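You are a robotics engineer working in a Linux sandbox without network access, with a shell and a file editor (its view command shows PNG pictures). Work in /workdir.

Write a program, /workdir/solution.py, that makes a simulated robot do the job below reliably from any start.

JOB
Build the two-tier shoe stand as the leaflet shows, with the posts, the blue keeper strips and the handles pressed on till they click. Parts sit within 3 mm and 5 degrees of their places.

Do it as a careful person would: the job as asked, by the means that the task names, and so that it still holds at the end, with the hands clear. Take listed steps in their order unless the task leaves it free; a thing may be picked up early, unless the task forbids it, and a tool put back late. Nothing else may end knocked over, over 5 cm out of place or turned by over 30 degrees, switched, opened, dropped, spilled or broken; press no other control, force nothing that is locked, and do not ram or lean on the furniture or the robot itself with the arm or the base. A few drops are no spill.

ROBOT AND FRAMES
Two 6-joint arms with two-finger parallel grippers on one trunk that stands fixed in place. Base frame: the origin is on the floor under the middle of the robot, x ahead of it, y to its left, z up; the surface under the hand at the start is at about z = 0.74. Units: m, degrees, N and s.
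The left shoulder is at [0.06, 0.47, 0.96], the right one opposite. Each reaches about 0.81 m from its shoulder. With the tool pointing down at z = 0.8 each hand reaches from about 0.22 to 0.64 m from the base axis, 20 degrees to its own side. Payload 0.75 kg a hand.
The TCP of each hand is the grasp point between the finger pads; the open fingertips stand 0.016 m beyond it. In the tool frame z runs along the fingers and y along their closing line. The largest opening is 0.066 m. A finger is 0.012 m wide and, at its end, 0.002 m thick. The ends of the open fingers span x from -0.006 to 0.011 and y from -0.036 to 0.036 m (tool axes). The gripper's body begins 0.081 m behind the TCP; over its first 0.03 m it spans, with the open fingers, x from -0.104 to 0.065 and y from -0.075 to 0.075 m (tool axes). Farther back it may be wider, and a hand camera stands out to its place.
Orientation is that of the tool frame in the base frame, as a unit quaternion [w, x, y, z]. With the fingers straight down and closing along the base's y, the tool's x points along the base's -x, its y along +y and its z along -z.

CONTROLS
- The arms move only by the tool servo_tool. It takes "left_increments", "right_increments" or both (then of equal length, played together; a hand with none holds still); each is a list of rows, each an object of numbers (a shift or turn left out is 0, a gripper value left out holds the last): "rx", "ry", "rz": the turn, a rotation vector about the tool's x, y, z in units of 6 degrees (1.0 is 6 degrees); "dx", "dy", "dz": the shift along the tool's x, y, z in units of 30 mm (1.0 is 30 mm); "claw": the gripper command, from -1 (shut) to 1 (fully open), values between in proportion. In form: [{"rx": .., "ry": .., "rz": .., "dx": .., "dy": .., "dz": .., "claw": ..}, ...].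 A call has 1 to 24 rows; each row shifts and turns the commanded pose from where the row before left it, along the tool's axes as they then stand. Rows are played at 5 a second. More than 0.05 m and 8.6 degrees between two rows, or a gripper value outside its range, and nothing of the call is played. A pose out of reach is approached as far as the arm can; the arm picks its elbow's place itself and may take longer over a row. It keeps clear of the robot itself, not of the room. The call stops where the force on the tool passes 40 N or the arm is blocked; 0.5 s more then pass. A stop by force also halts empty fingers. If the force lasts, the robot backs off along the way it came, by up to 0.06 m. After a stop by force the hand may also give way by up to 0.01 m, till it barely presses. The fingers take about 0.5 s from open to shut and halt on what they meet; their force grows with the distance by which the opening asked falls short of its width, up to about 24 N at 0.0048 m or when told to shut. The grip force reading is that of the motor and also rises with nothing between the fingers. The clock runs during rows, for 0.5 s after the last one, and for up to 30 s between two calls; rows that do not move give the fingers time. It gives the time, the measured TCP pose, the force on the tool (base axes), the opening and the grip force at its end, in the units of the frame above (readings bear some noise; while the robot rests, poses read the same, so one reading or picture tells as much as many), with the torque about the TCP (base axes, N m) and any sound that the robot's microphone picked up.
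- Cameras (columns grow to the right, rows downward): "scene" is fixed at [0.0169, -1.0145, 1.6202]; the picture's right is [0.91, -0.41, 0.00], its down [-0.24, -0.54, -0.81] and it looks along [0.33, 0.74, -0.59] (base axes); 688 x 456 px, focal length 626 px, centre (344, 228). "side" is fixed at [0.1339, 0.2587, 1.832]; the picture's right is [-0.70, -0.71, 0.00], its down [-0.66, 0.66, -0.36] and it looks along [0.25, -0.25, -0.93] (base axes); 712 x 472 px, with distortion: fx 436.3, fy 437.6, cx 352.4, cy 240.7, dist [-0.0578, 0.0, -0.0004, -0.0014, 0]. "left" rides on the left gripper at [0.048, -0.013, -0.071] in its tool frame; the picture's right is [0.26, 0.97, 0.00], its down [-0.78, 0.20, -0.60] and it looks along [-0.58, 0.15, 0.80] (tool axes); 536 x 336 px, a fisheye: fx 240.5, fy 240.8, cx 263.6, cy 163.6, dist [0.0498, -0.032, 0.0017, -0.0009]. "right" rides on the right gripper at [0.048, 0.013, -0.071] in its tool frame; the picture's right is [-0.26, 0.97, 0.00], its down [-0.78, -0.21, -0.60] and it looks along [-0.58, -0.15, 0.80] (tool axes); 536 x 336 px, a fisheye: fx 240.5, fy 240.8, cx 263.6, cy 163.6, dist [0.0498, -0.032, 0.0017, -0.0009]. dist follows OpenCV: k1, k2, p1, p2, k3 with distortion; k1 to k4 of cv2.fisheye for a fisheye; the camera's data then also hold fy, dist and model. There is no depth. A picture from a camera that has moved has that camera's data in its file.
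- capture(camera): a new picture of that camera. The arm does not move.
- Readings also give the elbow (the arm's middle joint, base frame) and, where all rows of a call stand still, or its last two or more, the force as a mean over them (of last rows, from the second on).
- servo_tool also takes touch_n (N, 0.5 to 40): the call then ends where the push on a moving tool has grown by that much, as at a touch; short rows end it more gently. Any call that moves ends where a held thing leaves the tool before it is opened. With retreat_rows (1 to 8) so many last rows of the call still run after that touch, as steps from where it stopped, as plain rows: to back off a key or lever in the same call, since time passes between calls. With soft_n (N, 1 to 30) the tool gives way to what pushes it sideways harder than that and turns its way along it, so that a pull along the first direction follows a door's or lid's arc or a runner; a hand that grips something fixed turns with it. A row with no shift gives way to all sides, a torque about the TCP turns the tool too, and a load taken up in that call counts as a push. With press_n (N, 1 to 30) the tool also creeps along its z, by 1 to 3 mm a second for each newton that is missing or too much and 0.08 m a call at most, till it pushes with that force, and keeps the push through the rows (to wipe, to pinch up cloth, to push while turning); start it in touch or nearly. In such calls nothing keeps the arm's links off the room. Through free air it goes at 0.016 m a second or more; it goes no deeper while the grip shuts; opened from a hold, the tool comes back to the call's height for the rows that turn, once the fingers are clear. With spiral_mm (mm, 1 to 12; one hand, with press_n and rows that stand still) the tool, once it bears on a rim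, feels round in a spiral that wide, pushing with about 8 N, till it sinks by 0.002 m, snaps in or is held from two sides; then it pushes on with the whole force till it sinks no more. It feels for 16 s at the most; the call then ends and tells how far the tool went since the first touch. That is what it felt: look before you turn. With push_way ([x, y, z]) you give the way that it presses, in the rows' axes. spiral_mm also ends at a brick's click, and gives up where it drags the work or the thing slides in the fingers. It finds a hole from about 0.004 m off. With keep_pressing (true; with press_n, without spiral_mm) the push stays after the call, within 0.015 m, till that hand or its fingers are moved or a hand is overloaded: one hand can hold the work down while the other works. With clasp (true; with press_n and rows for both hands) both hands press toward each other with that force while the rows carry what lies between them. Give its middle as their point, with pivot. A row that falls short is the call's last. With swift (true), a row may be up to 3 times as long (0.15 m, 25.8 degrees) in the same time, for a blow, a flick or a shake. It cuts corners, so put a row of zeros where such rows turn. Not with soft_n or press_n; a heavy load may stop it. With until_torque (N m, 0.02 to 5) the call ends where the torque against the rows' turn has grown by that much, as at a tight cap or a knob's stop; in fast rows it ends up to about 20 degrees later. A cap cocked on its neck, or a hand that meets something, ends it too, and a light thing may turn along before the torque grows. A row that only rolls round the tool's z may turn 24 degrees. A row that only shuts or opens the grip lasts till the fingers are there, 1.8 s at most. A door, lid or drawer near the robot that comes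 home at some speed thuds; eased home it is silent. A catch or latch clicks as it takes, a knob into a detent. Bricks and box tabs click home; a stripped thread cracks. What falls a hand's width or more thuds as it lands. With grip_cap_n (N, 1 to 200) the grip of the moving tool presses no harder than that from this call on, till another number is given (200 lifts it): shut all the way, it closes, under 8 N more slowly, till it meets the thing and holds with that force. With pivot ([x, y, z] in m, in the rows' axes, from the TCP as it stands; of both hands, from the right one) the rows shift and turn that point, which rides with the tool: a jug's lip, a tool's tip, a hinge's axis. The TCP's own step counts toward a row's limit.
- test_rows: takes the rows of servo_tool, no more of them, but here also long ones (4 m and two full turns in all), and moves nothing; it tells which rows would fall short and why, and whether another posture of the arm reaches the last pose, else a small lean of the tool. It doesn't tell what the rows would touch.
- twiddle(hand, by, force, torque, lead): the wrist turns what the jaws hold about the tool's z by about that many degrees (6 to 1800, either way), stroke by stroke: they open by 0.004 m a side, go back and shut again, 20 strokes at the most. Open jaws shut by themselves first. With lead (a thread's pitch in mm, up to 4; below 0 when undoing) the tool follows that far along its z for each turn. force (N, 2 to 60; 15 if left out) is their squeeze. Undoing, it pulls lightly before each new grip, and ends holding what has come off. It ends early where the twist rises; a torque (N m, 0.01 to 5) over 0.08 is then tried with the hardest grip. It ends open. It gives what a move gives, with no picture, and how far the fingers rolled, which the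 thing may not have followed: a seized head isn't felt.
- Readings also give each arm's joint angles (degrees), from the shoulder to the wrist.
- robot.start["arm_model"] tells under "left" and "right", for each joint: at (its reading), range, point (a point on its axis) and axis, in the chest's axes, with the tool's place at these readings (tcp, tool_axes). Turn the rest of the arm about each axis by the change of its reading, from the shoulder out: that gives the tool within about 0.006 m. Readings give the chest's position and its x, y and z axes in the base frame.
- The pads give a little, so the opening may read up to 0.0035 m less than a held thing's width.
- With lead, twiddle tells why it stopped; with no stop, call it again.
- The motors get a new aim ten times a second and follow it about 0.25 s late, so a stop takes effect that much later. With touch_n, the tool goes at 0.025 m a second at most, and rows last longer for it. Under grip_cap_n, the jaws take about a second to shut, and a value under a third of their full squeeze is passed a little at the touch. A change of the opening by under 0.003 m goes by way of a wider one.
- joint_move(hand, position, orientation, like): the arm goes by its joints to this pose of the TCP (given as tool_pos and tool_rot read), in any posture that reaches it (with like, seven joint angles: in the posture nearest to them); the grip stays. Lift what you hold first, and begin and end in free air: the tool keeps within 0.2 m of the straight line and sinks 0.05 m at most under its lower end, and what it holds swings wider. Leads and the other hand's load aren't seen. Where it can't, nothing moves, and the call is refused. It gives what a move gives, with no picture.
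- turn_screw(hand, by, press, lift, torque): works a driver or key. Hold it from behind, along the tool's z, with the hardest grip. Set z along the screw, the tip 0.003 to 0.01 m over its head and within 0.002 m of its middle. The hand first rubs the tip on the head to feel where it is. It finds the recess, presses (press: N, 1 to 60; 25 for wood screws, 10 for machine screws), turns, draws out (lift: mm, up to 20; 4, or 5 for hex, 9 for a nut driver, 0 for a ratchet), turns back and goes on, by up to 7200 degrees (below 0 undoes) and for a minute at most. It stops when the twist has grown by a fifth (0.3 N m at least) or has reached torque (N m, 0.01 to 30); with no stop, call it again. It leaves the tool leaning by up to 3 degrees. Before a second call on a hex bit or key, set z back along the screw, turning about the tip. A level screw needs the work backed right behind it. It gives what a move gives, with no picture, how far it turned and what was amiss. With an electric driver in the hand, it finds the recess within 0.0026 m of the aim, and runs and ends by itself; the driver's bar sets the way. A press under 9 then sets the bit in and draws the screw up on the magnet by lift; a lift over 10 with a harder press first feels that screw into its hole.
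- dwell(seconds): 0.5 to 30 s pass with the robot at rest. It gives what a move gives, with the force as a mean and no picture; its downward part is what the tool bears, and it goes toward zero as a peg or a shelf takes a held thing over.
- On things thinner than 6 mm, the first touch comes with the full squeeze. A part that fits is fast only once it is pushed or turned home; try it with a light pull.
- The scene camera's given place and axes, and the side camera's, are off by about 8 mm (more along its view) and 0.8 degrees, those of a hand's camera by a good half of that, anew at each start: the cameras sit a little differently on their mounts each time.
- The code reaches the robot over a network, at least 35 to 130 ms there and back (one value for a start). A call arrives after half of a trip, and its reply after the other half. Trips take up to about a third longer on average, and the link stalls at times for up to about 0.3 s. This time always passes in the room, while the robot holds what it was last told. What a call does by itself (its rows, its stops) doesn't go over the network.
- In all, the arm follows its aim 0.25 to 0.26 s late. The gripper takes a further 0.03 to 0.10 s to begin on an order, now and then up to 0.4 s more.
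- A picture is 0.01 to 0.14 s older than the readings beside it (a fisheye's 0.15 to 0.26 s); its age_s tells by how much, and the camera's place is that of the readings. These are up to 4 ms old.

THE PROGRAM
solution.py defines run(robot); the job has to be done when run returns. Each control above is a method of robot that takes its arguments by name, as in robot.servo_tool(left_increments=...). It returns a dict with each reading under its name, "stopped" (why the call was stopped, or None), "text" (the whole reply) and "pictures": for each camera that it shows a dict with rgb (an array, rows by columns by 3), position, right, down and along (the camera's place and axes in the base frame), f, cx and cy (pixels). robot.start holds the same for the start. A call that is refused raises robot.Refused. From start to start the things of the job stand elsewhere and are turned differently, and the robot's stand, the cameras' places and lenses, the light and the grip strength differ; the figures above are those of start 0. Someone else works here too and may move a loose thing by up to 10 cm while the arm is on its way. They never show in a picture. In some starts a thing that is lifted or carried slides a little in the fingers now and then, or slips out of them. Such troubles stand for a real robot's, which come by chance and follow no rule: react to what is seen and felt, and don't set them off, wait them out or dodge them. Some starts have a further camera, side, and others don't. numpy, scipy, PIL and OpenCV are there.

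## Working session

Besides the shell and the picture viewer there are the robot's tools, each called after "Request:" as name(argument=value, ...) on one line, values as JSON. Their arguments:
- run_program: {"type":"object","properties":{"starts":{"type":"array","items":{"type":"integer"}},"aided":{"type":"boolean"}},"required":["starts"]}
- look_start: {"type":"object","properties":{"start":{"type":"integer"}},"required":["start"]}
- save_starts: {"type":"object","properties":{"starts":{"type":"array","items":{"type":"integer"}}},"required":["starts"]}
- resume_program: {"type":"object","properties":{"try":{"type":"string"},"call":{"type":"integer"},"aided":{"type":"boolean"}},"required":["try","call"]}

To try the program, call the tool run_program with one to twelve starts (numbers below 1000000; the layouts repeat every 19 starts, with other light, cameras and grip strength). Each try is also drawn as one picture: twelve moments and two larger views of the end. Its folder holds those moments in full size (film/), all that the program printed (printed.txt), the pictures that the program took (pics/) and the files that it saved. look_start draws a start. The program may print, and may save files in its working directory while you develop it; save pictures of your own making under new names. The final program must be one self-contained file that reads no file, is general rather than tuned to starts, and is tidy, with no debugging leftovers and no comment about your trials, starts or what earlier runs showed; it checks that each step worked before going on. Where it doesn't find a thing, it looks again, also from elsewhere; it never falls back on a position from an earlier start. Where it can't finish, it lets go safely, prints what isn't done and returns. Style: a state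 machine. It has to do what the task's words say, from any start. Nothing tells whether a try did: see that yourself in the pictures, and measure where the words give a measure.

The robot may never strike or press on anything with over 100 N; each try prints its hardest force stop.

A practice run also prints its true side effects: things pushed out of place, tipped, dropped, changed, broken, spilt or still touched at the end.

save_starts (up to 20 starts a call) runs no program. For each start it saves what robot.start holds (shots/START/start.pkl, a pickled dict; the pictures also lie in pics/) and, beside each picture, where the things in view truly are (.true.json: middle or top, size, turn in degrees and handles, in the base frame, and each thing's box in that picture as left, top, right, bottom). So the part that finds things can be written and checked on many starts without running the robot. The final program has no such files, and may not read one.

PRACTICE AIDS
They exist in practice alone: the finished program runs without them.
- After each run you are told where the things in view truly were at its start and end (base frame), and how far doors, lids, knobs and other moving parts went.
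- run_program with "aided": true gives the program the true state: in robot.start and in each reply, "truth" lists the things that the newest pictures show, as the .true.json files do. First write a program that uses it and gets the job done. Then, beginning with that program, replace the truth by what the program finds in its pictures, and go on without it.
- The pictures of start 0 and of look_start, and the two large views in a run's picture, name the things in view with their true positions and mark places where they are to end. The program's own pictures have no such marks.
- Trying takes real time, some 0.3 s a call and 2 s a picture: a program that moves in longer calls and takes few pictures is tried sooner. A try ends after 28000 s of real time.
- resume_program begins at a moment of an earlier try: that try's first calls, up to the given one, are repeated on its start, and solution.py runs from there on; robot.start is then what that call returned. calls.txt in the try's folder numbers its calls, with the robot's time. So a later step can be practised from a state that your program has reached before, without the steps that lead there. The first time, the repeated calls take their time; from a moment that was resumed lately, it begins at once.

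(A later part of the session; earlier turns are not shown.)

```bash
cd /workdir; cat src/c_vision.py src/d_kin.py src/e_calib.py
```

```text
# -------------------------------------------------------------------- vision

BLUENESS = {"wood": -0.28, "table": 0.0, "steel": 0.14, "grey": 0.26, "blue": 0.8}
COLOURS = list(BLUENESS)
HALO = 0.2  # pixels by which blur may widen or narrow a whole contour


class Part:
    """A thing of known shape at an estimated pose T."""

    def __init__(self, shape, T):
        self.shape, self.T = shape, T


def ramp(value, start, end):
    return np.clip((value - start) / (end - start), 0, 1)


def sample(image, pixels, outside=0.0):
    """Bilinear samples of an image at an array of (column, row) places."""
    flat = np.asarray(pixels, np.float32).reshape(-1, 2)
    padded = np.zeros((len(flat) // 1024 + 1, 1024, 2), np.float32)
    padded.reshape(-1, 2)[:len(flat)] = flat
    values = cv2.remap(image, padded, None, cv2.INTER_LINEAR, borderValue=(outside,) * 3)
    return values.reshape(-1, *image.shape[2:])[:len(flat)].reshape(pixels.shape[:-1] + image.shape[2:])


class View:
    """A picture with its lens, its estimated camera pose T and its colour maps."""

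    def __init__(self, picture, table_colour=None, joints=None):
        self.joints = joints
        self.focal = np.array([picture["f"], picture["fy"]])
        self.centre = np.array([picture["cx"], picture["cy"]])
        self.dist = np.array(picture["dist"])
        axes = np.array([picture["right"], picture["down"], picture["along"]]).T
        self.T = pose(picture["position"], Rotation.from_matrix(axes).as_matrix())
        self.raw = np.asarray(picture["rgb"], np.float32)
        self.balance(self._commonest_colour() if table_colour is None else table_colour)

    def balance(self, table_colour):
        """Scales the colours so that the table is white, and makes the maps."""
        rgb = self.raw / np.float32(table_colour)
        pixels = cv2.blur(rgb, (5, 5))[::4, ::4].reshape(-1, 3)
        white = pixels[(np.ptp(pixels, axis=1) < 0.04) & (pixels[:, 1] > 0.55), 1]
        self.table_colour = table_colour
        self.rgb = rgb / np.float32(np.percentile(white, 60) if len(white) > 200 else 1)
        soft = cv2.GaussianBlur(self.rgb, (0, 0), 0.8) + 0.02
        self.light = soft.mean(2)
        self.blueness = np.log(2 * soft[..., 2] / (soft[..., 0] + soft[..., 1]))
        self.redness = np.log(soft[..., 0] / soft[..., 1])
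        self.greenness = -self.redness - 0.4 * self.blueness
        self.black = self._black_things()
        self.usable = 1 - cv2.dilate(self.black, np.ones((3, 3), np.uint8)).astype(np.float32)

    def _commonest_colour(self):
        """The colour of the work table: the least blue of the large pale areas."""
        pixels = cv2.blur(self.raw, (5, 5))[::4, ::4].reshape(-1, 3) + 1
        blueness = np.log(2 * pixels[:, 2] / (pixels[:, 0] + pixels[:, 1]))
        pale = (abs(np.log(pixels[:, 0] / pixels[:, 1])) < 0.22) & (abs(blueness) < 0.3)
        pale &= pixels[:, 1] > 0.6 * np.percentile(pixels[:, 1], 90)
        grid = np.arange(-0.3, 0.3, 0.005)
        counts = (abs(blueness[pale] - grid[:, None]) < 0.015).sum(1)
        first = np.argmax(counts > 0.3 * counts.max())
        peak = grid[first + np.argmax(counts[first:first + 7])]
        return np.median(pixels[pale & (abs(blueness - peak) < 0.02)], axis=0)

    def _black_things(self):
        """Mask of the grippers and the lens's rim."""
        dark = (self.light < 0.2) | ((self.light < 0.36) & (self.blueness < 0.23) & (self.blueness > -0.2))
        dark = cv2.morphologyEx(dark.astype(np.uint8), cv2.MORPH_OPEN, np.ones((3, 3), np.uint8))
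        _, labels, stats, _ = cv2.connectedComponentsWithStats(dark)
        large = stats[:, cv2.CC_STAT_AREA] > 600
        large[0] = False
        return cv2.morphologyEx(large[labels].astype(np.uint8), cv2.MORPH_CLOSE, np.ones((5, 5), np.uint8))

    def likeness(self, colour):
        """How much each pixel looks like a material, from 0 to 1."""
        b, r = self.blueness, self.redness
        if colour == "blue":
            return ramp(b, 0.38, 0.52)
        if colour == "wood":
            return ramp(b, -0.1, -0.18) * ramp(r, 0.35, 0.25)
        if colour == "steel":
            return ramp(b - r, 0.08, 0.17) * ramp(b, 0.32, 0.25) * ramp(self.greenness - 0.15 * b, 0, 0.025)
        return ramp(b, 0.12, 0.19) * ramp(b, 0.55, 0.42) * ramp(self.greenness * self.light, 0.05, 0.03)

    def project(self, points, T=None):
        T = self.T if T is None else T
        local = (points - T[:3, 3]) @ T[:3, :3]
        radius = np.maximum(norm(local[..., :2]), 1e-9)
        angle = np.minimum(np.arctan2(radius, local[..., 2]), 1.45)
        k, s = self.dist, angle * angle
        scale = angle * (1 + s * (k[0] + s * (k[1] + s * (k[2] + s * k[3])))) / radius
        return local[..., :2] * scale[..., None] * self.focal + self.centre

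    def cover(self, parts):
        """Mask of the pixels that the parts fill."""
        mask = np.zeros(self.light.shape, np.uint8)
        for part in parts:
            points = apply(part.T, part.shape.filling)
            radii = self.focal[0] * 2.8 * MM / np.maximum(norm(points - self.T[:3, 3]), 0.02)
            for pixel, radius in zip(self.project(points).round().astype(int).tolist(), radii):
                cv2.circle(mask, pixel, int(radius + 0.5), 1, -1)
        return cv2.morphologyEx(mask, cv2.MORPH_CLOSE, np.ones((3, 3), np.uint8))

    def first_hits(self, points, parts):
        """Along the sight lines to the points: distance and colour of the first part met."""
        eye = self.T[:3, 3]
        rays = unit(points - eye)
        depth, colour = np.full(len(rays), np.inf), np.full(len(rays), COLOURS.index("table"))
        for part in parts:
            hit = part.shape.depth(apply(inverse(part.T), eye), rays @ part.T[:3, :3])
            colour[hit < depth] = COLOURS.index(part.shape.colour)
            depth = np.minimum(depth, hit)
        return depth, colour


class Edges:
    """The edges of one part that one view should show, and where the picture has them."""

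    def __init__(self, view, part, scene):
        self.view, self.part = view, part
        eye = view.T[:3, 3]
        point, tangent, out, kind = part.shape.outline(apply(inverse(part.T), eye))
        keep = sample(view.usable, view.project(apply(part.T, point))) > 0.5
        point, tangent, out, kind = point[keep], tangent[keep], out[keep], kind[keep]
        beside = apply(part.T, point + out * 0.5 * MM)
        depth, behind = view.first_hits(beside, scene)
        keep = depth > norm(beside - eye) - 1 * MM
        self.point, self.kind = point[keep], kind[keep]
        contrast = BLUENESS[part.shape.colour] - np.array(list(BLUENESS.values()))[behind[keep]]
        self.polarity = np.where(self.kind == CONTOUR, np.sign(contrast), 0)
        self.sureness = np.where((self.polarity != 0) | (self.kind == HOLE), 1, 0.4)

        self.seen = view.project(apply(part.T, self.point))
        onward = view.project(apply(part.T, self.point + tangent[keep] * part.shape.step / 25)) - self.seen
        self.along, self.size = unit(onward), np.minimum(25 * norm(onward) / 1.5, 1)
        outward = view.project(apply(part.T, self.point + out[keep] * 0.1 * MM)) - self.seen
        across = self.along[:, ::-1] * (1, -1)
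        self.across = across * np.where((across * outward).sum(1) < 0, -1, 1)[:, None]

    def steps(self, reach):
        """Across each edge point, pixel by pixel: how steep the picture is, and whether that can be this edge."""
        view, colour = self.view, self.part.shape.colour
        line = self.seen[:, None] + np.arange(-reach - 3, reach + 4)[:, None] * self.across[:, None]
        rgb = sum(sample(view.rgb, line + k * self.along[:, None]) for k in (-1.2, 0, 1.2)) / 3
        clear = sample(view.usable, line) > 0.9
        clear = clear[:, :-6] & clear[:, 3:-3] & clear[:, 6:]
        own, polarity = BLUENESS[colour], self.polarity[:, None]
        self.expected = clear[:, reach] & (self.polarity != 0)
        inside = sample(view.blueness, line - 0.5 * self.across[:, None])
        inside = np.where(abs(inside[:, :-6] - own) < abs(inside[:, 2:-4] - own), inside[:, :-6], inside[:, 2:-4])
        matches = abs(inside - own) < 0.03 + 0.35 * abs(own)
        if matches[:, reach].sum() > 10:
            own = np.median(inside[:, reach][matches[:, reach]])
        signal = rgb @ (0.5, 0.5, -np.exp(-0.75 * own)) * polarity / abs(1 - np.exp(-own))
        if colour == "steel":
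            signal = np.where(polarity < 0, rgb @ (1.7, -5, 1.7), signal)
            green = sample(view.greenness, line - 0.5 * self.across[:, None]) > np.where(polarity < 0, 0.04, 0.025)
            matches = (green[:, :-6] | green[:, 2:-4]) & (inside > 0.05) & (inside < 0.3)
        signal = np.where(polarity, signal, 2 * rgb.mean(2))
        slope = (2 * (signal[:, 3:-1] - signal[:, 1:-3]) + signal[:, 4:] - signal[:, :-4]) / 3
        slope = np.where(polarity, slope, abs(slope))
        left, middle, right = slope[:, :-2], slope[:, 1:-1], slope[:, 2:]
        valid = (middle >= left) & (middle > right) & (middle > 0.12) & clear & (matches | (polarity == 0))
        between = np.clip(0.5 * (right - left) / np.maximum(2 * middle - left - right, 1e-6), -0.5, 0.5)
        return np.arange(-reach, reach + 1) + between, valid * np.minimum(middle, 0.5)

    def appeal(self, reach, blur):
        """Across each edge point, pixel by pixel: how strong a fitting step lies about there."""
        offsets, strengths = self.steps(reach)
        nearness = np.exp(-((offsets[:, None] - np.arange(-reach, reach + 1)[:, None]) / blur) ** 2)
        return np.float32((strengths[:, None] * nearness).max(2) * (self.size * self.sureness)[:, None])

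    def search(self, reaches):
        """Looks across each edge point, up to its reach in pixels either way, for the step that belongs to it."""
        self.reaches = reaches
        offsets, strengths = self.steps(int(np.ceil(reaches.max())))
        stretch = offsets.round() / reaches[:, None]
        strengths = strengths * (abs(stretch) <= 1) * ((self.polarity != 0) | (reaches <= 4))[:, None]
        best = np.arange(len(reaches)), (strengths * np.exp(-0.9 * stretch ** 2)).argmax(1)
        self.found = strengths[best] > 0
        self.seen = self.seen + offsets[best][:, None] * self.across
        self.trust = np.minimum(strengths[best] / 0.4, 1) ** 2 * self.sureness

    def misses(self):
        return ((self.view.project(apply(self.part.T, self.point)) - self.seen) * self.across).sum(1)

    def linearised(self):
        """The misses in pixels, and their derivatives by a nudge of the part and of the camera."""
        world = apply(self.part.T, self.point)
        pixels = self.view.project(world + np.vstack([0 * X, np.eye(3) * 1e-5])[:, None])
        slope = ((pixels[1:] - pixels[0]) * self.across).sum(2).T / 1e-5
        by_part, by_view = (np.c_[slope, np.cross(world - body.T[:3, 3], slope)] for body in (self.part, self.view))
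        return ((pixels[0] - self.seen) * self.across).sum(1), by_part, -by_view


class Prior:
    """The belief that a body keeps its present pose, in the room or on a carrier."""

    def __init__(self, body, millimetres, degrees, carrier=None, axes=None):
        self.body, self.carrier = body, carrier
        self.rest = body.T if carrier is None else inverse(carrier.T) @ body.T
        self.spread = np.diag(np.r_[np.ones(3) * millimetres * MM, np.ones(3) * degrees * DEG])
        if axes is not None:
            self.spread = lever(body.T[:3, 3] - axes[:3, 3]) @ np.kron(np.eye(2), axes[:3, :3]) @ self.spread
        self.weight = np.linalg.inv(self.spread @ self.spread.T)

    def pose(self):
        return self.rest if self.carrier is None else self.carrier.T @ self.rest


def lever(arm):
    """Turns a nudge about one origin into the same motion about the origin moved by arm."""
    result = np.eye(6)
    result[:3, 3:] = -skew(arm)
    return result


def seek(prior, views, scene):
    """Moves a part to the best of many poses that its prior allows, going by its whole outline at once."""
    part = prior.body
    for reach, blur in ((30, 4), (20, 2.5), (16, 1.5)):
        all_edges = [edges for edges in (Edges(view, part, scene) for view in views) if len(edges.point)]
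        tables = [(edges.linearised()[1], edges.appeal(reach, blur)) for edges in all_edges]
        best = np.zeros((1, 6))
        for sparseness in (0, 1, 2, 4, 8, 12):
            changes = RANDOM.normal(size=(500, 6)) * RANDOM.random((500, 6)) ** sparseness * (1 + sparseness / 8)
            steps = np.vstack([best, RANDOM.choice(best, 500) + changes @ prior.spread.T])
            strayed = steps + difference(part.T, prior.pose())
            score = -0.25 * ((strayed @ prior.weight) * strayed).sum(1)
            for slopes, appeal in tables:
                score += sample(appeal, np.dstack(np.broadcast_arrays(steps @ slopes.T + reach, range(len(slopes))))).sum(1)
            best = steps[np.argsort(-score)[:25 - 2 * sparseness]]
        part.T = nudged(part.T, best[0])
        if part.shape is ROD and blur < 4:
            find_ends(part, views, scene)


def find_ends(rod, views, scene):
    """Slides a rod along itself to where the pictures show its ends."""
    start, scores = rod.T, {}
    for shift in range(-12, 13):
        rod.T, scores[shift] = start @ pose(mm(shift, 0, 0)), -0.1 * abs(shift)
        for edges in (Edges(view, rod, scene) for view in views):
            ends = abs(edges.point[:, 0]) > (ROD_END - 1) * MM
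            if ends.any():
                within = edges.view.project(apply(rod.T, edges.point[ends] * (0.99, 0.5, 0.5)))
                steel = ramp(sample(edges.view.greenness, within), 0.03, 0.06)
                scores[shift] += np.sum(edges.appeal(2, 1.2)[ends, 2] * steel - 0.06)
    rod.T = start @ pose(mm(max(scores, key=scores.get), 0, 0))


class Fit:
    """Adjusts the poses that have priors until the parts' edges lie on those of the pictures."""

    def __init__(self, pairs, priors, scene=(), reach=14):
        self.bodies = list(dict.fromkeys(prior.body for prior in priors))
        self.priors, self.edges = priors, []
        scene = list(dict.fromkeys([part for _, part in pairs] + list(scene)))
        doubt = np.linalg.inv(self._beliefs()[0])
        for narrowing in (2.5, 1.5, 0.8, 0.4, 0.2, 0.0):
            self.edges = [Edges(view, part, scene) for view, part in pairs]
            self.edges = [edges for edges in self.edges if len(edges.point)]
            for edges in self.edges:
                slopes = self._linearised(edges)[1]
                pixels = np.minimum(np.sqrt(((slopes @ doubt) * slopes).sum(1)), reach)
                edges.search(np.maximum(narrowing * pixels, 2))
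            for width in (0.6, 0.35, 0.25):
                self._improve(width)
            if all(edges.reaches.max() < 2.5 for edges in self.edges):
                break

    def _slot(self, body):
        start = 6 * self.bodies.index(body)
        return slice(start, start + 6)

    def _linearised(self, edges):
        misses, by_part, by_view = edges.linearised()
        slopes = np.zeros((len(misses), 6 * len(self.bodies)))
        for body, slope in ((edges.part, by_part), (edges.view, by_view)):
            if body in self.bodies:
                slopes[:, self._slot(body)] = slope
        return misses, slopes

    def _beliefs(self):
        """The priors' share of the normal equations."""
        normal = gradient = 0
        for prior in self.priors:
            slope = np.zeros((6, 6 * len(self.bodies)))
            slope[:, self._slot(prior.body)] = np.eye(6)
            if prior.carrier in self.bodies:
                slope[:, self._slot(prior.carrier)] = -lever(prior.pose()[:3, 3] - prior.carrier.T[:3, 3])
            normal = normal + slope.T @ prior.weight @ slope
            gradient = gradient + slope.T @ prior.weight @ difference(prior.body.T, prior.pose())
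        return normal, gradient

    def _improve(self, width):
        normal, gradient = self._beliefs()
        self.evidence = np.zeros_like(normal)
        for edges in self.edges:
            misses, slopes = self._linearised(edges)
            scale = width * edges.reaches
            weight = edges.trust / (1 + (misses / scale) ** 2) ** 2 / (1.5 * scale) ** 2
            halo = weight * (edges.polarity != 0)
            weighted = slopes.T * weight - np.outer(slopes.T @ halo, halo) / (halo.sum() + HALO ** -2)
            gradient += weighted @ misses
            self.evidence += weighted @ slopes
        step = -np.linalg.solve(normal + self.evidence, gradient)
        for body in self.bodies:
            body.T = nudged(body.T, step[self._slot(body)])

    def support(self, part=None, view=None):
        """How many contour points the pictures confirm, and their share of those in sight."""
        good = total = 0
        for edges in self.edges:
            if part in (None, edges.part) and view in (None, edges.view):
                good += edges.size @ (edges.expected & edges.found & (abs(edges.misses()) < 1))
                total += edges.size @ edges.expected
        return int(good), float(good / max(total, 1))

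    def in_sight(self, part):
        return sum(edges.size @ edges.expected for edges in self.edges if edges.part is part)

    def merit(self, part):
        """The strength of all the part's confirmed edges, less a fine for those that the pictures lack."""
        return sum(np.sum(np.sqrt(edges.trust) * (abs(edges.misses()) < 0.8) - 0.25)
                   for edges in self.edges if edges.part is part)


# ---------------------------------------------------------------- kinematics

UPPER_ARM, FOREARM, HAND = 0.30585, 0.3, 0.1998
ELBOW_CRANK = 11.227 * DEG
JOINT_LOW = np.array([-110, -60, 31, -115, 15, -168]) * DEG
JOINT_HIGH = np.array([110, 67, 160, 115, 122, 168]) * DEG


def spin(axis, angles):
    """Rotations about one coordinate axis by an array of angles."""
    i, j = (axis + 1) % 3, (axis + 2) % 3
    rot = np.zeros(np.shape(angles) + (3, 3))
    rot[..., axis, axis] = 1
    rot[..., i, i] = rot[..., j, j] = np.cos(angles)
    rot[..., j, i] = np.sin(angles)
    rot[..., i, j] = -rot[..., j, i]
    return rot


def forward(shoulder, q):
    """Tool poses and elbow places for joint angles; all rolls count anticlockwise."""
    heading = spin(2, q[..., 0])
    elbow = shoulder + UPPER_ARM * (heading @ spin(1, q[..., 1] + ELBOW_CRANK))[..., 2]
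    forearm = heading @ spin(1, q[..., 1] + q[..., 2])
    T = np.zeros(q.shape[:-1] + (4, 4))
    T[..., :3, :3] = forearm @ spin(2, q[..., 3]) @ spin(1, q[..., 4]) @ spin(2, q[..., 5])
    T[..., :3, 3] = elbow + FOREARM * forearm[..., 2] + HAND * T[..., :3, 2]
    T[..., 3, 3] = 1
    return T, elbow


def backward(shoulder, T):
    """Joint angles for tool poses; a pose out of reach gives a stretched arm."""
    wrist = T[..., :3, 3] - HAND * T[..., :3, 2] - shoulder
    span = np.clip(norm(wrist), 0.05, UPPER_ARM + FOREARM - 1e-6)
    heading = np.arctan2(wrist[..., 1], wrist[..., 0])
    bend = np.arccos((span ** 2 - UPPER_ARM ** 2 - FOREARM ** 2) / (2 * UPPER_ARM * FOREARM))
    lean = np.arctan2(norm(wrist[..., :2]), wrist[..., 2])
    lean = lean - np.arccos((span ** 2 + UPPER_ARM ** 2 - FOREARM ** 2) / (2 * UPPER_ARM * span))
    rest = np.swapaxes(spin(2, heading) @ spin(1, lean + bend), -1, -2) @ T[..., :3, :3]
    return np.stack([heading, lean - ELBOW_CRANK, bend + ELBOW_CRANK,
                     np.arctan2(rest[..., 1, 2], rest[..., 0, 2]), np.arccos(np.clip(rest[..., 2, 2], -1, 1)),
                     np.arctan2(rest[..., 2, 1], -rest[..., 2, 0])], axis=-1)


def within_range(q, spare=0):
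    return ((q > JOINT_LOW + spare) & (q < JOINT_HIGH - spare)).all(-1)


def jacobian(q):
    """The tool's nudge for each radian of each joint."""
    T = forward(0 * X, q + np.vstack([np.zeros(6), np.eye(6) * 1e-6]))[0]
    rate = (T[1:] - T[0]) / 1e-6
    swirl = rate[:, :3, :3] @ T[0, :3, :3].T
    return np.c_[rate[:, :3, 3], swirl[:, 2, 1], swirl[:, 0, 2], swirl[:, 1, 0]].T


def tool_axes(heading, lean, roll=0.0):
    """The tool pointing down, leant out toward a heading and rolled about itself."""
    return spin(2, heading) @ spin(1, np.pi - lean) @ spin(2, roll)


class ArmModel:
    """Where an arm's tool and camera truly are, given the errors of its joints, its foot and its camera's mount."""

    SPREAD = np.repeat([2 * DEG, 2 * DEG, 3 * MM, 0.6 * DEG, 5 * MM, 0.3 * DEG], 3)

    def __init__(self, shoulder, stated_mount, errors=np.zeros(18)):
        self.shoulder, self.stated_mount = shoulder, stated_mount
        self.offsets = errors[:6]
        self.foot = self.calibrated_foot = nudged(pose(shoulder), errors[6:12])
        self.mount = nudged(stated_mount, errors[12:])

    def with_errors(self, errors):
        return ArmModel(self.shoulder, self.stated_mount, errors)

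    def tool(self, q):
        return self.foot @ forward(0 * X, q + self.offsets)[0]

    def camera(self, q):
        return self.tool(q) @ self.mount

    def joints(self, T):
        return backward(0 * X, inverse(self.foot) @ T) - self.offsets



# --------------------------------------------------------------- calibration

FINGER_EDGES = MM * np.array([[(13.7, 43.9, -8), (8.9, 34.45, 14.5)], [(6.5, 33.13, 15.6), (-1, 33.13, 15.6)],
                              [(-1.3, 33.05, 14), (-14.6, 36.5, -25)]])


class Sightings:
    """What one hand camera has shown of its own open fingers and of the base frame."""

    def __init__(self, model, views):
        self.model, self.lens = model, views[0]
        light = np.median([view.rgb.mean(2) for view in views], axis=0)
        dark = (cv2.resize(light, None, fx=4, fy=4, interpolation=cv2.INTER_CUBIC) < 0.5).astype(np.uint8)
        outside, inside = (cv2.distanceTransform(mask, cv2.DIST_L2, 5) for mask in (1 - dark, dark))
        self.finger_distance = cv2.GaussianBlur((outside - inside).astype(float), (0, 0), 2.8) / 4
        edge = np.vstack([spaced(a, b, 2 * MM) for a, b in FINGER_EDGES])
        self.finger_points = np.vstack([edge, edge * (1, -1, 1)])
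        self.joints, self.cameras, self.weights = np.zeros((0, 6)), np.zeros((0, 4, 4)), np.zeros((0, 6, 6))

    def add(self, view, evidence):
        spread = np.linalg.inv(evidence + np.eye(6)) + np.diag(np.repeat([0.3 * MM, 0.06 * DEG], 3) ** 2)
        self.joints = np.vstack([self.joints, [view.joints]])
        self.cameras = np.vstack([self.cameras, [view.T]])
        self.weights = np.vstack([self.weights, [np.linalg.cholesky(np.linalg.inv(spread)).T]])

    def finger_misses(self, mount):
        pixels = self.lens.project(self.finger_points, mount) * 4 + 1.5
        return map_coordinates(self.finger_distance, pixels.T[::-1], order=1, mode="nearest")

    def rough_errors(self):
        """Errors that shift the camera to where the fingers look about right."""
        shifts = np.array(list(itertools.product(np.arange(-15, 16, 2.5) * MM, repeat=3)))
        costs = [np.minimum(abs(self.finger_misses(shifted(self.model.stated_mount, s))), 8).sum() for s in shifts]
        return np.r_[np.zeros(12), shifts[np.argmin(costs)], 0 * X]

    def misses(self, errors, correction):
        """Groups of weighted misses: one for each finger point and one for each view."""
        model = self.model.with_errors(errors)
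        steps = difference(correction @ self.cameras, model.camera(self.joints))
        return [self.finger_misses(model.mount)[:, None] / 0.7, np.einsum("nij,nj->ni", self.weights, steps)]


def calibrated(all_sightings, frame):
    """The arm models and the frame pose that agree best with the sightings."""
    def unpacked(x):
        return x[3:].reshape(-1, 18) * ArmModel.SPREAD, frame @ flat_pose(*x[:3] * 0.01, z=0)

    def groups(x):
        errors, moved = unpacked(x)
        return [g for seen, e in zip(all_sightings, errors) for g in seen.misses(e, moved @ inverse(frame))]

    def flat(x):
        return np.concatenate([(g * w).ravel() for g, w in zip(groups(x), weights)] + [x[3:]])

    x = np.concatenate([0 * X] + [seen.rough_errors() / ArmModel.SPREAD for seen in all_sightings])
    for width in (300, 30, 10, 4, 4, 4):
        weights = [(1 + (norm(g)[:, None] / width) ** 2) ** -0.5 for g in groups(x)]
        misses = flat(x)
        slopes = np.array([flat(x + step) - misses for step in np.eye(len(x)) * 1e-4]).T / 1e-4
        x = x - np.linalg.lstsq(slopes, misses, rcond=None)[0]
    errors, moved = unpacked(x)
    return [seen.model.with_errors(e) for seen, e in zip(all_sightings, errors)], moved
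```

```bash
cd /workdir; cat src/f_find.py src/g_arm.py
```

```text
# ------------------------------------------------------------- finding parts

CELL = 4 * MM
TABLE_GRID = np.stack(np.meshgrid(np.arange(0.16, 0.84, CELL), np.arange(-0.7, 0.8, CELL), TABLE), axis=-1)[:, :, 0]
IN_REACH = abs(TABLE_GRID[..., 0] - 0.5) < 0.26


def cells(points):
    return (points[..., :2] - TABLE_GRID[0, 0, :2]) / CELL


def cell_numbers(points):
    return np.ravel_multi_index(np.int32(cells(points).round()).T[::-1], TABLE_GRID.shape[:2], mode="clip")


def filling(parts):
    return np.vstack([apply(part.T, part.shape.filling) for part in parts])


def rolled(degrees, axis=X, about=0 * X, height=None):
    """A turn about a point given in mm, which then lies at that height."""
    T = pose(mm(*about), turn(axis * degrees * DEG)) @ pose(-mm(*about))
    return T if height is None else shifted(T, mm(0, 0, height) - mm(*about))


# The ways in which each part may rest, the usual one first: its pose, and the levels (mm) at which to look for it.
RESTS = {
    FRAME: [(pose(), (17,))],
    STRIP: [(pose(), (6,)), (rolled(90, X, (0, 0, 6), 12), (6, 20))],
    BAR: [(pose(), (8,))],
    HANDLE: [(pose(), (12, 55, 85)), (rolled(90, X, (0, 0, 45), 10), (10,))],
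    POST: [(pose(mm(0, 0, 6)), (55, 85, 120, 165)), (rolled(90, Y, (0, 0, 90), 9), (9,))],
    ROD: [(pose(mm(0, 0, 17)), (17,)), (pose(mm(0, 0, 5)), (5,))],
    **{holder: [(pose(), (7,))] for holder in HOLDERS},
}

# Poses of a part that give nearly the same outline.
LOOK_ALIKES = {
    BAR: [rolled(yaw, Z) @ rolled(roll, X, (0, 0, 13)) for roll in (0, 90, 180, 270) for yaw in (0, 180)],
    POST: [pose(), rolled(180, X, (0, 0, 90))],
    STRIP: [rolled(roll, X, (0, 0, STRIP_TOP / 2)) for roll in (0, 90, 180, 270)],
}


# How far (mm, degrees) a part may be from its first estimate, in its level axes.
RESTING_DOUBT = (4, 2, 0.5), (1, 0.5, 1.5)
STRAY_DOUBT = (6, 3, 3), (15, 3, 3)


def best_views(views, part, count):
    points = apply(part.T, part.shape.hull)
    sizes = [np.mean(sample(view.usable, view.project(points)) / norm(points - view.T[:3, 3]) ** 2) for view in views]
    return [views[k] for k in np.argsort(sizes)[::-1][:count] if sizes[k] > 0]


def level_axes(part):
    """Axes in the middle of a part, with z upward and x under its longest reach."""
    points = apply(part.T, part.shape.hull)
    way = np.linalg.eigh(np.cov(points[:, :2].T))[1][:, 1]
    return pose(points.mean(0), turn(Z * np.arctan2(way[1], way[0])))


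def overlaps(part, others):
    """Whether much of a part lies where another one is; holders don't count."""
    points = apply(part.T, part.shape.hull)
    return any(np.mean(cKDTree(filling([other])).query(points)[0] < 5 * MM) > 0.3
               for other in others if "wood" not in (part.shape.colour, other.shape.colour))


class Verdict:
    """What a fit says of a part: whether it is surely there, or surely not."""

    def __init__(self, fit, part):
        count, share = fit.support(part)
        self.merit = fit.merit(part)
        partly_hidden = part.shape in (POST, *HOLDERS)
        self.there = count > 60 and share > (0.5 if partly_hidden else 0.6) and self.merit > 0.25 * count
        self.gone = fit.in_sight(part) > 60 and share < 0.4
        trace("stock", part.shape.name, np.round(part.T[:3, 3] / MM), count, round(share, 2), round(self.merit))


def refit(part, views, scene, millimetres, degrees):
    """Fits a part near its pose to those of the views that show it best."""
    views = best_views(views, part, 5)
    cameras, prior = [view.T for view in views], Prior(part, millimetres, degrees, axes=level_axes(part))
    seek(prior, views, scene + [part])
    fit = Fit([(view, part) for view in views], [prior] + [Prior(view, 0.7, 0.1) for view in views], scene, reach=2)
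    verdict = Verdict(fit, part)
    for view, camera in zip(views, cameras):
        view.T = camera
    return verdict


class Survey:
    """Maps of the table, level by level, that tell where all views see a part's colour."""

    def __init__(self, views, known=()):
        self.views, self.known, self.maps = views, [], {}
        self.unexplained = [view.usable for view in views]
        self.add(known)

    def add(self, parts):
        self.known += parts
        self.unexplained = [mask * (1 - view.cover(parts)) for view, mask in zip(self.views, self.unexplained)]
        self.maps.clear()

    def level(self, colour, height):
        key = colour, round(height / MM)
        if key not in self.maps:
            votes, voters = 0.1, 0.2
            for view, mask in zip(self.views, self.unexplained):
                pixels = view.project(TABLE_GRID + Z * height)
                votes = votes + sample(view.likeness(colour) * mask, pixels)
                voters = voters + sample(mask, pixels)
            self.maps[key] = np.float32(votes / voters) ** 2
        return self.maps[key]

    def matches(self, shape, rest, heights, count):
        """The best scores and poses for a shape that rests in that way."""
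        half = int(norm(apply(rest, shape.hull)[:, :2]).max() / CELL) + 5
        side = np.arange(-2 * half, 2 * half + 1) * CELL / 2
        plane = np.stack(np.meshgrid(side, side, 0.0), axis=-1).reshape(-1, 3)
        cuts = np.float32([shape.contains(apply(inverse(rest), plane + Z * h)).reshape(len(side), -1) for h in heights])
        rims = np.float32([cv2.dilate(cut, np.ones((11, 11))) - cv2.dilate(cut, np.ones((3, 3))) for cut in cuts])
        kernels = [4 * cv2.GaussianBlur(kernel, (3, 3), 0) for kernel in cuts / cuts.sum() - rims / rims.sum()]
        yaws = np.arange(0, 2 * np.pi, 1.6 / (half - 4))
        best, best_yaw = np.full(TABLE_GRID.shape[:2], -1.0), np.zeros(TABLE_GRID.shape[:2])
        for yaw in yaws:
            warp = cv2.getRotationMatrix2D((2 * half, 2 * half), -yaw / DEG, 1)
            score = sum(cv2.filter2D(self.level(shape.colour, h), -1, cv2.warpAffine(k, warp, k.shape)[::2, ::2],
                                     borderType=cv2.BORDER_REPLICATE) for h, k in zip(heights, kernels))
            best_yaw[score > best] = yaw
            best = np.maximum(best, score)
        peaks = np.argwhere((best == cv2.dilate(best, np.ones((9, 9)))) & (best > 0.2) & IN_REACH)
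        peaks = sorted(map(tuple, peaks), key=lambda cell: -best[cell])[:count]
        return [(best[cell], flat_pose(*TABLE_GRID[cell][:2], best_yaw[cell]) @ rest) for cell in peaks]

    def relief(self):
        """How high the known parts reach at each place of the table."""
        top, points = np.full(TABLE_GRID.shape[:2], TABLE + 10 * MM, np.float32), filling(self.known)
        np.maximum.at(top.reshape(-1), cell_numbers(points), points[:, 2])
        return cv2.dilate(top, np.ones((5, 5)))

    def strays(self, shape):
        """Scores and poses, propped up in any way, in which a shape explains colour that no known part does."""
        grid, votes, voters = TABLE_GRID + np.arange(1, 54)[:, None, None, None] * CELL * Z, 0, 1
        for view, unexplained in zip(self.views, self.unexplained):
            like = view.likeness(shape.colour)
            fresh = like * view.usable * (1 - view.cover([p for p in self.known if p.shape.colour == shape.colour]))
            slender = fresh * ramp(cv2.dilate(cv2.blur(fresh, (61, 61)), np.ones((41, 41))), 0.6, 0.4)
            pixels = view.project(grid)
            votes = votes + sample(slender - (1 - like) * unexplained, pixels)
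            voters = voters + sample(view.usable, pixels)
        volume, top = votes / voters * IN_REACH, self.relief()
        core, spots = thinned(shape.flesh, 12 * MM), grid[volume >= min(0.25, volume.max())]
        core = core[np.argsort(core[:, np.ptp(core, axis=0).argmax()])]

        def scores(poses):
            points = apply_each(poses, core)
            halves = np.array_split(points[..., 2] - sample(top, cells(points)), 2, axis=-1)
            unborne = ramp(np.max([half.min(-1) for half in halves], axis=0), 10 * MM, 100 * MM)
            places = np.moveaxis((points - grid[0, 0, 0]) / CELL, -1, 0)[::-1]
            return map_coordinates(volume, places, order=1, cval=-0.5).mean(-1) - unborne

        anchors = RANDOM.choice(spots, 60000)
        poses = scattered(len(anchors), 0, (180, 15, 180)) @ pose(rot=RESTS[shape][-1][0][:3, :3])
        poses[:, :3, 3] = anchors - np.einsum("nij,nj->ni", poses[:, :3, :3], RANDOM.choice(core, len(anchors)))
        poses, middle = poses[np.argsort(-scores(poses))[:100]], pose(core.mean(0))
        for _ in range(12):
            changes = scattered(100, 20 * RANDOM.random((100, 3)) ** 3, 15 * RANDOM.random((100, 3)) ** 3)
            trials = poses[:, None] @ middle @ np.vstack([[pose()], changes]) @ inverse(middle)
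            poses = trials[np.arange(len(poses)), scores(trials).argmax(1)]
        poses = poses[np.argsort(-scores(poses))]
        places = (poses @ middle)[:, :3, 3]
        poses = poses[~np.tril(norm(places[:, None] - places) < 15 * MM, -1).any(1)][:5]
        return [match for match in zip(scores(poses), poses) if match[0] > 0.1]

    def confirmed(self, shape, T, doubt):
        """The part, fitted to the pictures' edges near that pose, or None if they don't show it."""
        parts = [Part(shape, T @ twin) for twin in LOOK_ALIKES.get(shape, [pose()])]
        verdicts = {part: refit(part, self.views, self.known, *doubt) for part in parts}
        part = max(parts, key=lambda part: verdicts[part].merit)
        return part if verdicts[part].there else None

    def find(self, shape, count, matches, doubt):
        """Up to count parts of a shape that are not known yet, from a list of scores and poses."""
        found = []
        for _, T in sorted(matches, key=lambda match: -match[0]):
            if len(found) < count and not overlaps(Part(shape, T), self.known):
                trace("score", round(_, 2))
                part = self.confirmed(shape, T, doubt)
                if part and not overlaps(part, self.known):
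                    found.append(part)
                    self.add([part])
        return found

    def find_resting(self, shape, count, rests):
        matches = [match for rest, heights in rests for match in self.matches(shape, rest, mm(*heights), 3 * count + 3)]
        return self.find(shape, count, matches, RESTING_DOUBT)


def frame_fit(view, frame, millimetres, degrees):
    """Fits a camera's pose to the frame; None if the picture doesn't confirm it."""
    fit = Fit([(view, frame)], [Prior(view, millimetres, degrees)])
    count, share = fit.support()
    return fit if count > 150 and share > 0.62 else None


def calibrate(models, all_views):
    """Finds the base frame in both arms' views; gives the corrected arm models and the frame, or None."""
    frame = Part(FRAME, pose())
    models, _ = calibrated([Sightings(model, views) for model, views in zip(models, all_views)], frame.T)
    all_sightings = [Sightings(model, views) for model, views in zip(models, all_views)]
    for seen, views in zip(all_sightings, all_views):
        finds = []
        for view in views:
            view.T = seen.model.camera(view.joints)
            for _, T in Survey([view]).matches(FRAME, pose(), mm(17), 1):
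                T = T if T[0, 0] > 0 else T @ rolled(180, Z)
                fit = frame_fit(view, Part(FRAME, T), 8, 1.5)
                finds += [(np.prod(fit.support()), view, T, fit)] if fit else []
            if len(finds) == 3:
                break
        if not finds:
            return None
        _, view, T, fit = max(finds, key=lambda find: find[0])
        if seen is all_sightings[0]:
            frame.T = T
        view.T = frame.T @ inverse(T) @ view.T
        seen.add(view, fit.evidence)
    for millimetres, degrees in ((8, 1.5), (5, 0.7)):
        models, frame.T = calibrated(all_sightings, frame.T)
        all_sightings = [Sightings(model, views) for model, views in zip(models, all_views)]
        for seen, views in zip(all_sightings, all_views):
            for view in views:
                view.T = seen.model.camera(view.joints)
                fit = frame_fit(view, frame, millimetres, degrees)
                if fit:
                    seen.add(view, fit.evidence)
    trace("sightings", [len(seen.joints) for seen in all_sightings])
    if min(len(seen.joints) for seen in all_sightings) < 4:
        return None
    models, frame.T = calibrated(all_sightings, frame.T)
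    return models, frame


# ------------------------------------------------------------------ the arms

OPEN = 0.066
GIVE = np.array([0.2, 0.2, 0.18, 0.5, 0.5, 0.5]) * DEG  # how far each joint yields to one newton metre
JOINT_LEVERS = np.array([0.45, 0.45, 0.35, 0.15, 0.2, 0.1])  # about how far a radian of each joint moves the hand
PAD_X = 3.5 * MM  # the middle of the finger pads, across the tool


class Setback(Exception):
    """A step that did not work."""


def hand_spheres(opening):
    """Centres and radii of spheres that fill the hand; each radius includes the room that this bit needs."""
    finger = mm((1.5, 1.5, 13.5, 2.2), (6, 1.5, 13.5, 2.2), (-1, 3, 6, 3.5), (7.5, 3, 6, 3.5), (-3, 5, -4, 6),
                (8.5, 5, -4, 6), (-5, 9, -17, 10), (9, 9, -17, 10), (-8, 13, -35, 15), (14, 13, -35, 16),
                (-10, 16, -58, 20), (16, 16, -58, 22))
    finger[:, 1] += opening / 2
    body = [(0, y, -98, 28) for y in (-58, -30, 30, 58)] + [(46, y, -85, 28) for y in (-13, 13)]
    body += [(0, 0, z, 48) for z in (-115, -155, -200)] + [(-50, 0, -135, 28)]
    body += [(-80, y, -122, 36) for y in (-14, 14)]
    return np.vstack([finger, finger * (1, -1, 1, 1), mm(*body)])


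def joint_lag(q, way):
    """How far friction and weight keep each joint from its aim after it has moved that way."""
    upper, fore = UPPER_ARM * np.sin(q[1] + ELBOW_CRANK), FOREARM * np.sin(q[1] + q[2])
    rising = (-0.13, 1.23 * upper + 1.29 * fore - 0.6, -0.32 * fore - 0.17, -0.12, -0.27, -0.14)
    falling = (0.13, 4.7 * upper + 1.42 * fore + 0.76, 0.22 * fore + 0.34, 0.12, 0.27, 0.14)
    sag = np.where(way > 0, (0, 0.56, 0.57, 2, 0.9, 0), (0, 1.05, 1.25, 2, 1.35, 0))
    return DEG * (np.where(way > 0, rising, falling) - sag * jacobian(q)[2])


class Arm:
    """One arm: its readings, its calibrated model, its camera and what it holds."""

    def __init__(self, robot, side, readings):
        self.robot, self.side, self.readings = robot, side, readings
        self.sign = 1 if side == "left" else -1
        self.shoulder = np.array(readings["chest position"]) + (0.06, 0.47 * self.sign, 0)
        self.lens = View(robot.capture(camera=side)["pictures"][side])
        self.model = ArmModel(self.shoulder, inverse(self.stated_pose()) @ self.lens.T)
        self.library = posture_library(self)
        self.aim, self.way = self.joints(), np.ones(6)
        self.opening = OPEN
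        self.table_colour = self.clear_sight = None
        self.load = self.grasp = None

    def read(self, name):
        return np.array(self.readings[f"{self.side}_{name}"])

    def stated_pose(self):
        return pose(self.read("tool_pos"), Rotation.from_quat(np.roll(self.read("tool_rot"), -1)).as_matrix())

    def joints(self):
        """The joint angles, refined by the finer reading of the tool's pose."""
        q = self.read("joint angles")[[0, 1, 3, 4, 5, 6]] * np.where([1, 0, 0, 1, 0, 1], -self.sign, 1) * DEG
        weights = np.repeat([7.0, 0.8], 3)
        miss = difference(self.stated_pose(), forward(self.shoulder, q)[0]) * weights
        slopes = jacobian(q) * weights[:, None]
        return q + np.linalg.solve(slopes.T @ slopes + np.eye(6), slopes.T @ miss)

    @property
    def T(self):
        return self.model.tool(self.joints())

    def spheres(self, q, opening=None):
        """Centres and radii of spheres that fill the hand and the arm in an array of postures."""
        hand = hand_spheres(self.opening if opening is None else opening)
        T, elbow = forward(0 * X, q + self.model.offsets)
        shares = np.linspace(0, 0.85, 7)[:, None]
        elbow, wrist = elbow[..., None, :], apply_each(T, -HAND * Z[None])
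        centres = np.concatenate([apply_each(T, hand[:, :3]), elbow + shares * (wrist - elbow)], axis=-2)
        return apply(self.model.foot, centres), np.r_[hand[:, 3], np.full(len(shares), 0.05)]

    def bulk(self, q):
        """The same spheres, and more for the load."""
        centres, radii = self.spheres(q)
        hull = apply(inverse(self.grasp), self.load.shape.hull) if self.load else np.zeros((0, 3))
        centres = np.concatenate([centres, apply_each(self.model.tool(q), hull)], axis=-2)
        return centres, np.r_[radii, np.full(len(hull), 3 * MM)]

    def hold(self, part):
        """Notes that the part, as it now stands, is fast in this hand."""
        self.load, self.grasp = part, inverse(part.T) @ self.T

    def _note(self, reply):
        self.readings.update(reply)
        for heard in re.findall(r"heard: (.*)", reply.get("text", "")):
            self.readings["sounds"] += re.findall(r"snap|click|pop", heard)
            trace("heard", heard)
        if self.load:
            self.load.T = self.T @ inverse(self.grasp)
        if reply.get("stopped"):
            self.aim = self.joints()
            raise Setback(f"the {self.side} arm was {reply['stopped']}")

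    def look(self):
        view = View(self.robot.capture(camera=self.side)["pictures"][self.side], self.table_colour, self.joints())
        self.model.foot = self.model.calibrated_foot
        view.T = self.model.camera(view.joints)
        self._note({})
        return view

    def trust(self, view):
        """Corrects the model, for postures near this one, by the camera's fitted pose."""
        self.model.foot = view.T @ inverse(self.model.camera(view.joints)) @ self.model.foot
        if self.load:
            self.hold(self.load)

    def learn_camera(self, views):
        """Learns the table's colour and the open fingers' outline from many views."""
        colours = np.array([view.table_colour for view in views])
        self.table_colour = np.median(colours / colours[:, 1:2], axis=0) * np.median(colours[:, 1])
        for view in views:
            view.balance(self.table_colour)
        clear = np.median([view.usable for view in views], axis=0)
        self.clear_sight = ramp(cv2.blur(clear, (61, 61), borderType=cv2.BORDER_CONSTANT), 0.7, 1)
        self.lens.usable = cv2.erode(clear, np.ones((21, 21)), borderValue=0)

    def posture(self, x, y, z, heading, lean, roll):
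        """The joint angles for a pose that is given for the left arm and mirrored for the right."""
        axes = tool_axes(-self.sign * heading * DEG, lean * DEG, -self.sign * roll * DEG)
        return self.model.joints(pose((x, y * self.sign, z), axes))

    def restate_aim(self):
        """Gives the aim as an absolute pose, so that errors of the relative steps don't pile up."""
        T = forward(self.shoulder, self.aim)[0]
        quaternion = np.roll(Rotation.from_matrix(T[:3, :3]).as_quat(), 1)
        try:
            self._note(self.robot.joint_move(hand=self.side, position=T[:3, 3].tolist(),
                                             orientation=quaternion.tolist()))
        except self.robot.Refused:
            self._note(self.robot.dwell(seconds=0.5))

    def play(self, aims, opening=None):
        """Sends the motors through these joint aims, one a row."""
        poses = forward(self.shoulder, np.vstack([self.aim, aims]))[0]
        rows = []
        for step in inverse(poses[:-1]) @ poses[1:]:
            shift, spun = step[:3, 3] / 0.03, turn_vector(step[:3, :3]) / (6 * DEG)
            count = int(max(norm(shift), norm(spun)) / 1.4) + 1
            rows += [np.r_[turn(-spun * 6 * DEG * k / count) @ shift, spun] / count for k in range(count)]
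        rows = [dict(zip(("dx", "dy", "dz", "rx", "ry", "rz"), row.tolist())) for row in rows]
        if opening is not None:
            rows[0]["claw"], self.opening = 2 * opening / OPEN - 1, opening
        self.aim = np.array(aims[-1])
        for first in range(0, len(rows), 24):
            self._note(self.robot.servo_tool(**{f"{self.side}_increments": rows[first:first + 24]}))

    def follow(self, postures):
        """Goes through the postures, one a row, leading each joint by its expected lag."""
        aims, last = [], self.joints()
        for q in postures:
            moved = abs(q - last) > 0.04 * DEG
            self.way, last = np.where(moved, np.sign(q - last), self.way), np.where(moved, q, last)
            aims.append(q - joint_lag(q, self.way))
        self.play(aims)

    def sweep(self, route, clearance=lambda postures: np.ones(len(postures))):
        """Goes straight in the joints from posture to posture, slowing at the corners and where room is short."""
        postures, shares = [], np.linspace(0, 1, 41)
        for a, b in zip([self.joints()] + route, route):
            rows = max(abs(b - a).max() / (7 * DEG), norm((b - a) * JOINT_LEVERS) / 0.035, 0.1)
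            pace = 0.15 + 0.85 * ramp(clearance(a + np.outer(shares[1:], b - a)), 0, 35 * MM)
            clock = np.r_[0, np.cumsum(np.diff(shares) * rows / pace)]
            count = int(clock[-1]) + 1
            ticks = np.r_[0.5:count, count] / count * clock[-1]
            postures += list(a + np.outer(np.interp(ticks, clock, shares), b - a))
        self.follow(postures)
        self.restate_aim()

    def line(self, goal, step=10 * MM):
        """Moves the tool straight to a pose, slowing toward the end."""
        start = self.T
        change = difference(goal, start)
        count = int(max(norm(change[:3]) / step, norm(change[3:]) / (4 * DEG))) + 3
        shares = 1 - np.linspace(1, 0, count + 1)[1:] ** 1.8
        self.follow(self.model.joints(np.array([nudged(start, change * share) for share in shares])))

    def lower(self, goal, step=3 * MM):
        """Steps over a pose that lies nearly straight below, and goes slowly down to it."""
        height = max(self.T[2, 3] - goal[2, 3], 0)
        heights = np.linspace(height, 0, int(height / step) + 3)[1:]
        self.follow(self.model.joints(np.array([shifted(goal, h * Z) for h in heights])))

    def press(self, goal, newtons):
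        """Leads the joints beyond a pose so that the tool presses straight down there."""
        q = self.model.joints(goal)
        torques = -newtons * jacobian(q)[2]
        self.way = np.where(abs(torques) > 0.3, np.sign(torques), self.way)
        self.play(np.linspace(self.aim, q - joint_lag(q, self.way) + GIVE * torques, 4)[1:])

    def set_opening(self, opening):
        """Opens or shuts the fingers, with the arm eased so that it pushes no way."""
        q = self.joints()
        self.play([q - (joint_lag(q, self.way) + joint_lag(q, -self.way)) / 2] * 3, opening)
        self.opening = max(opening, float(self.read("grip_width")))
```

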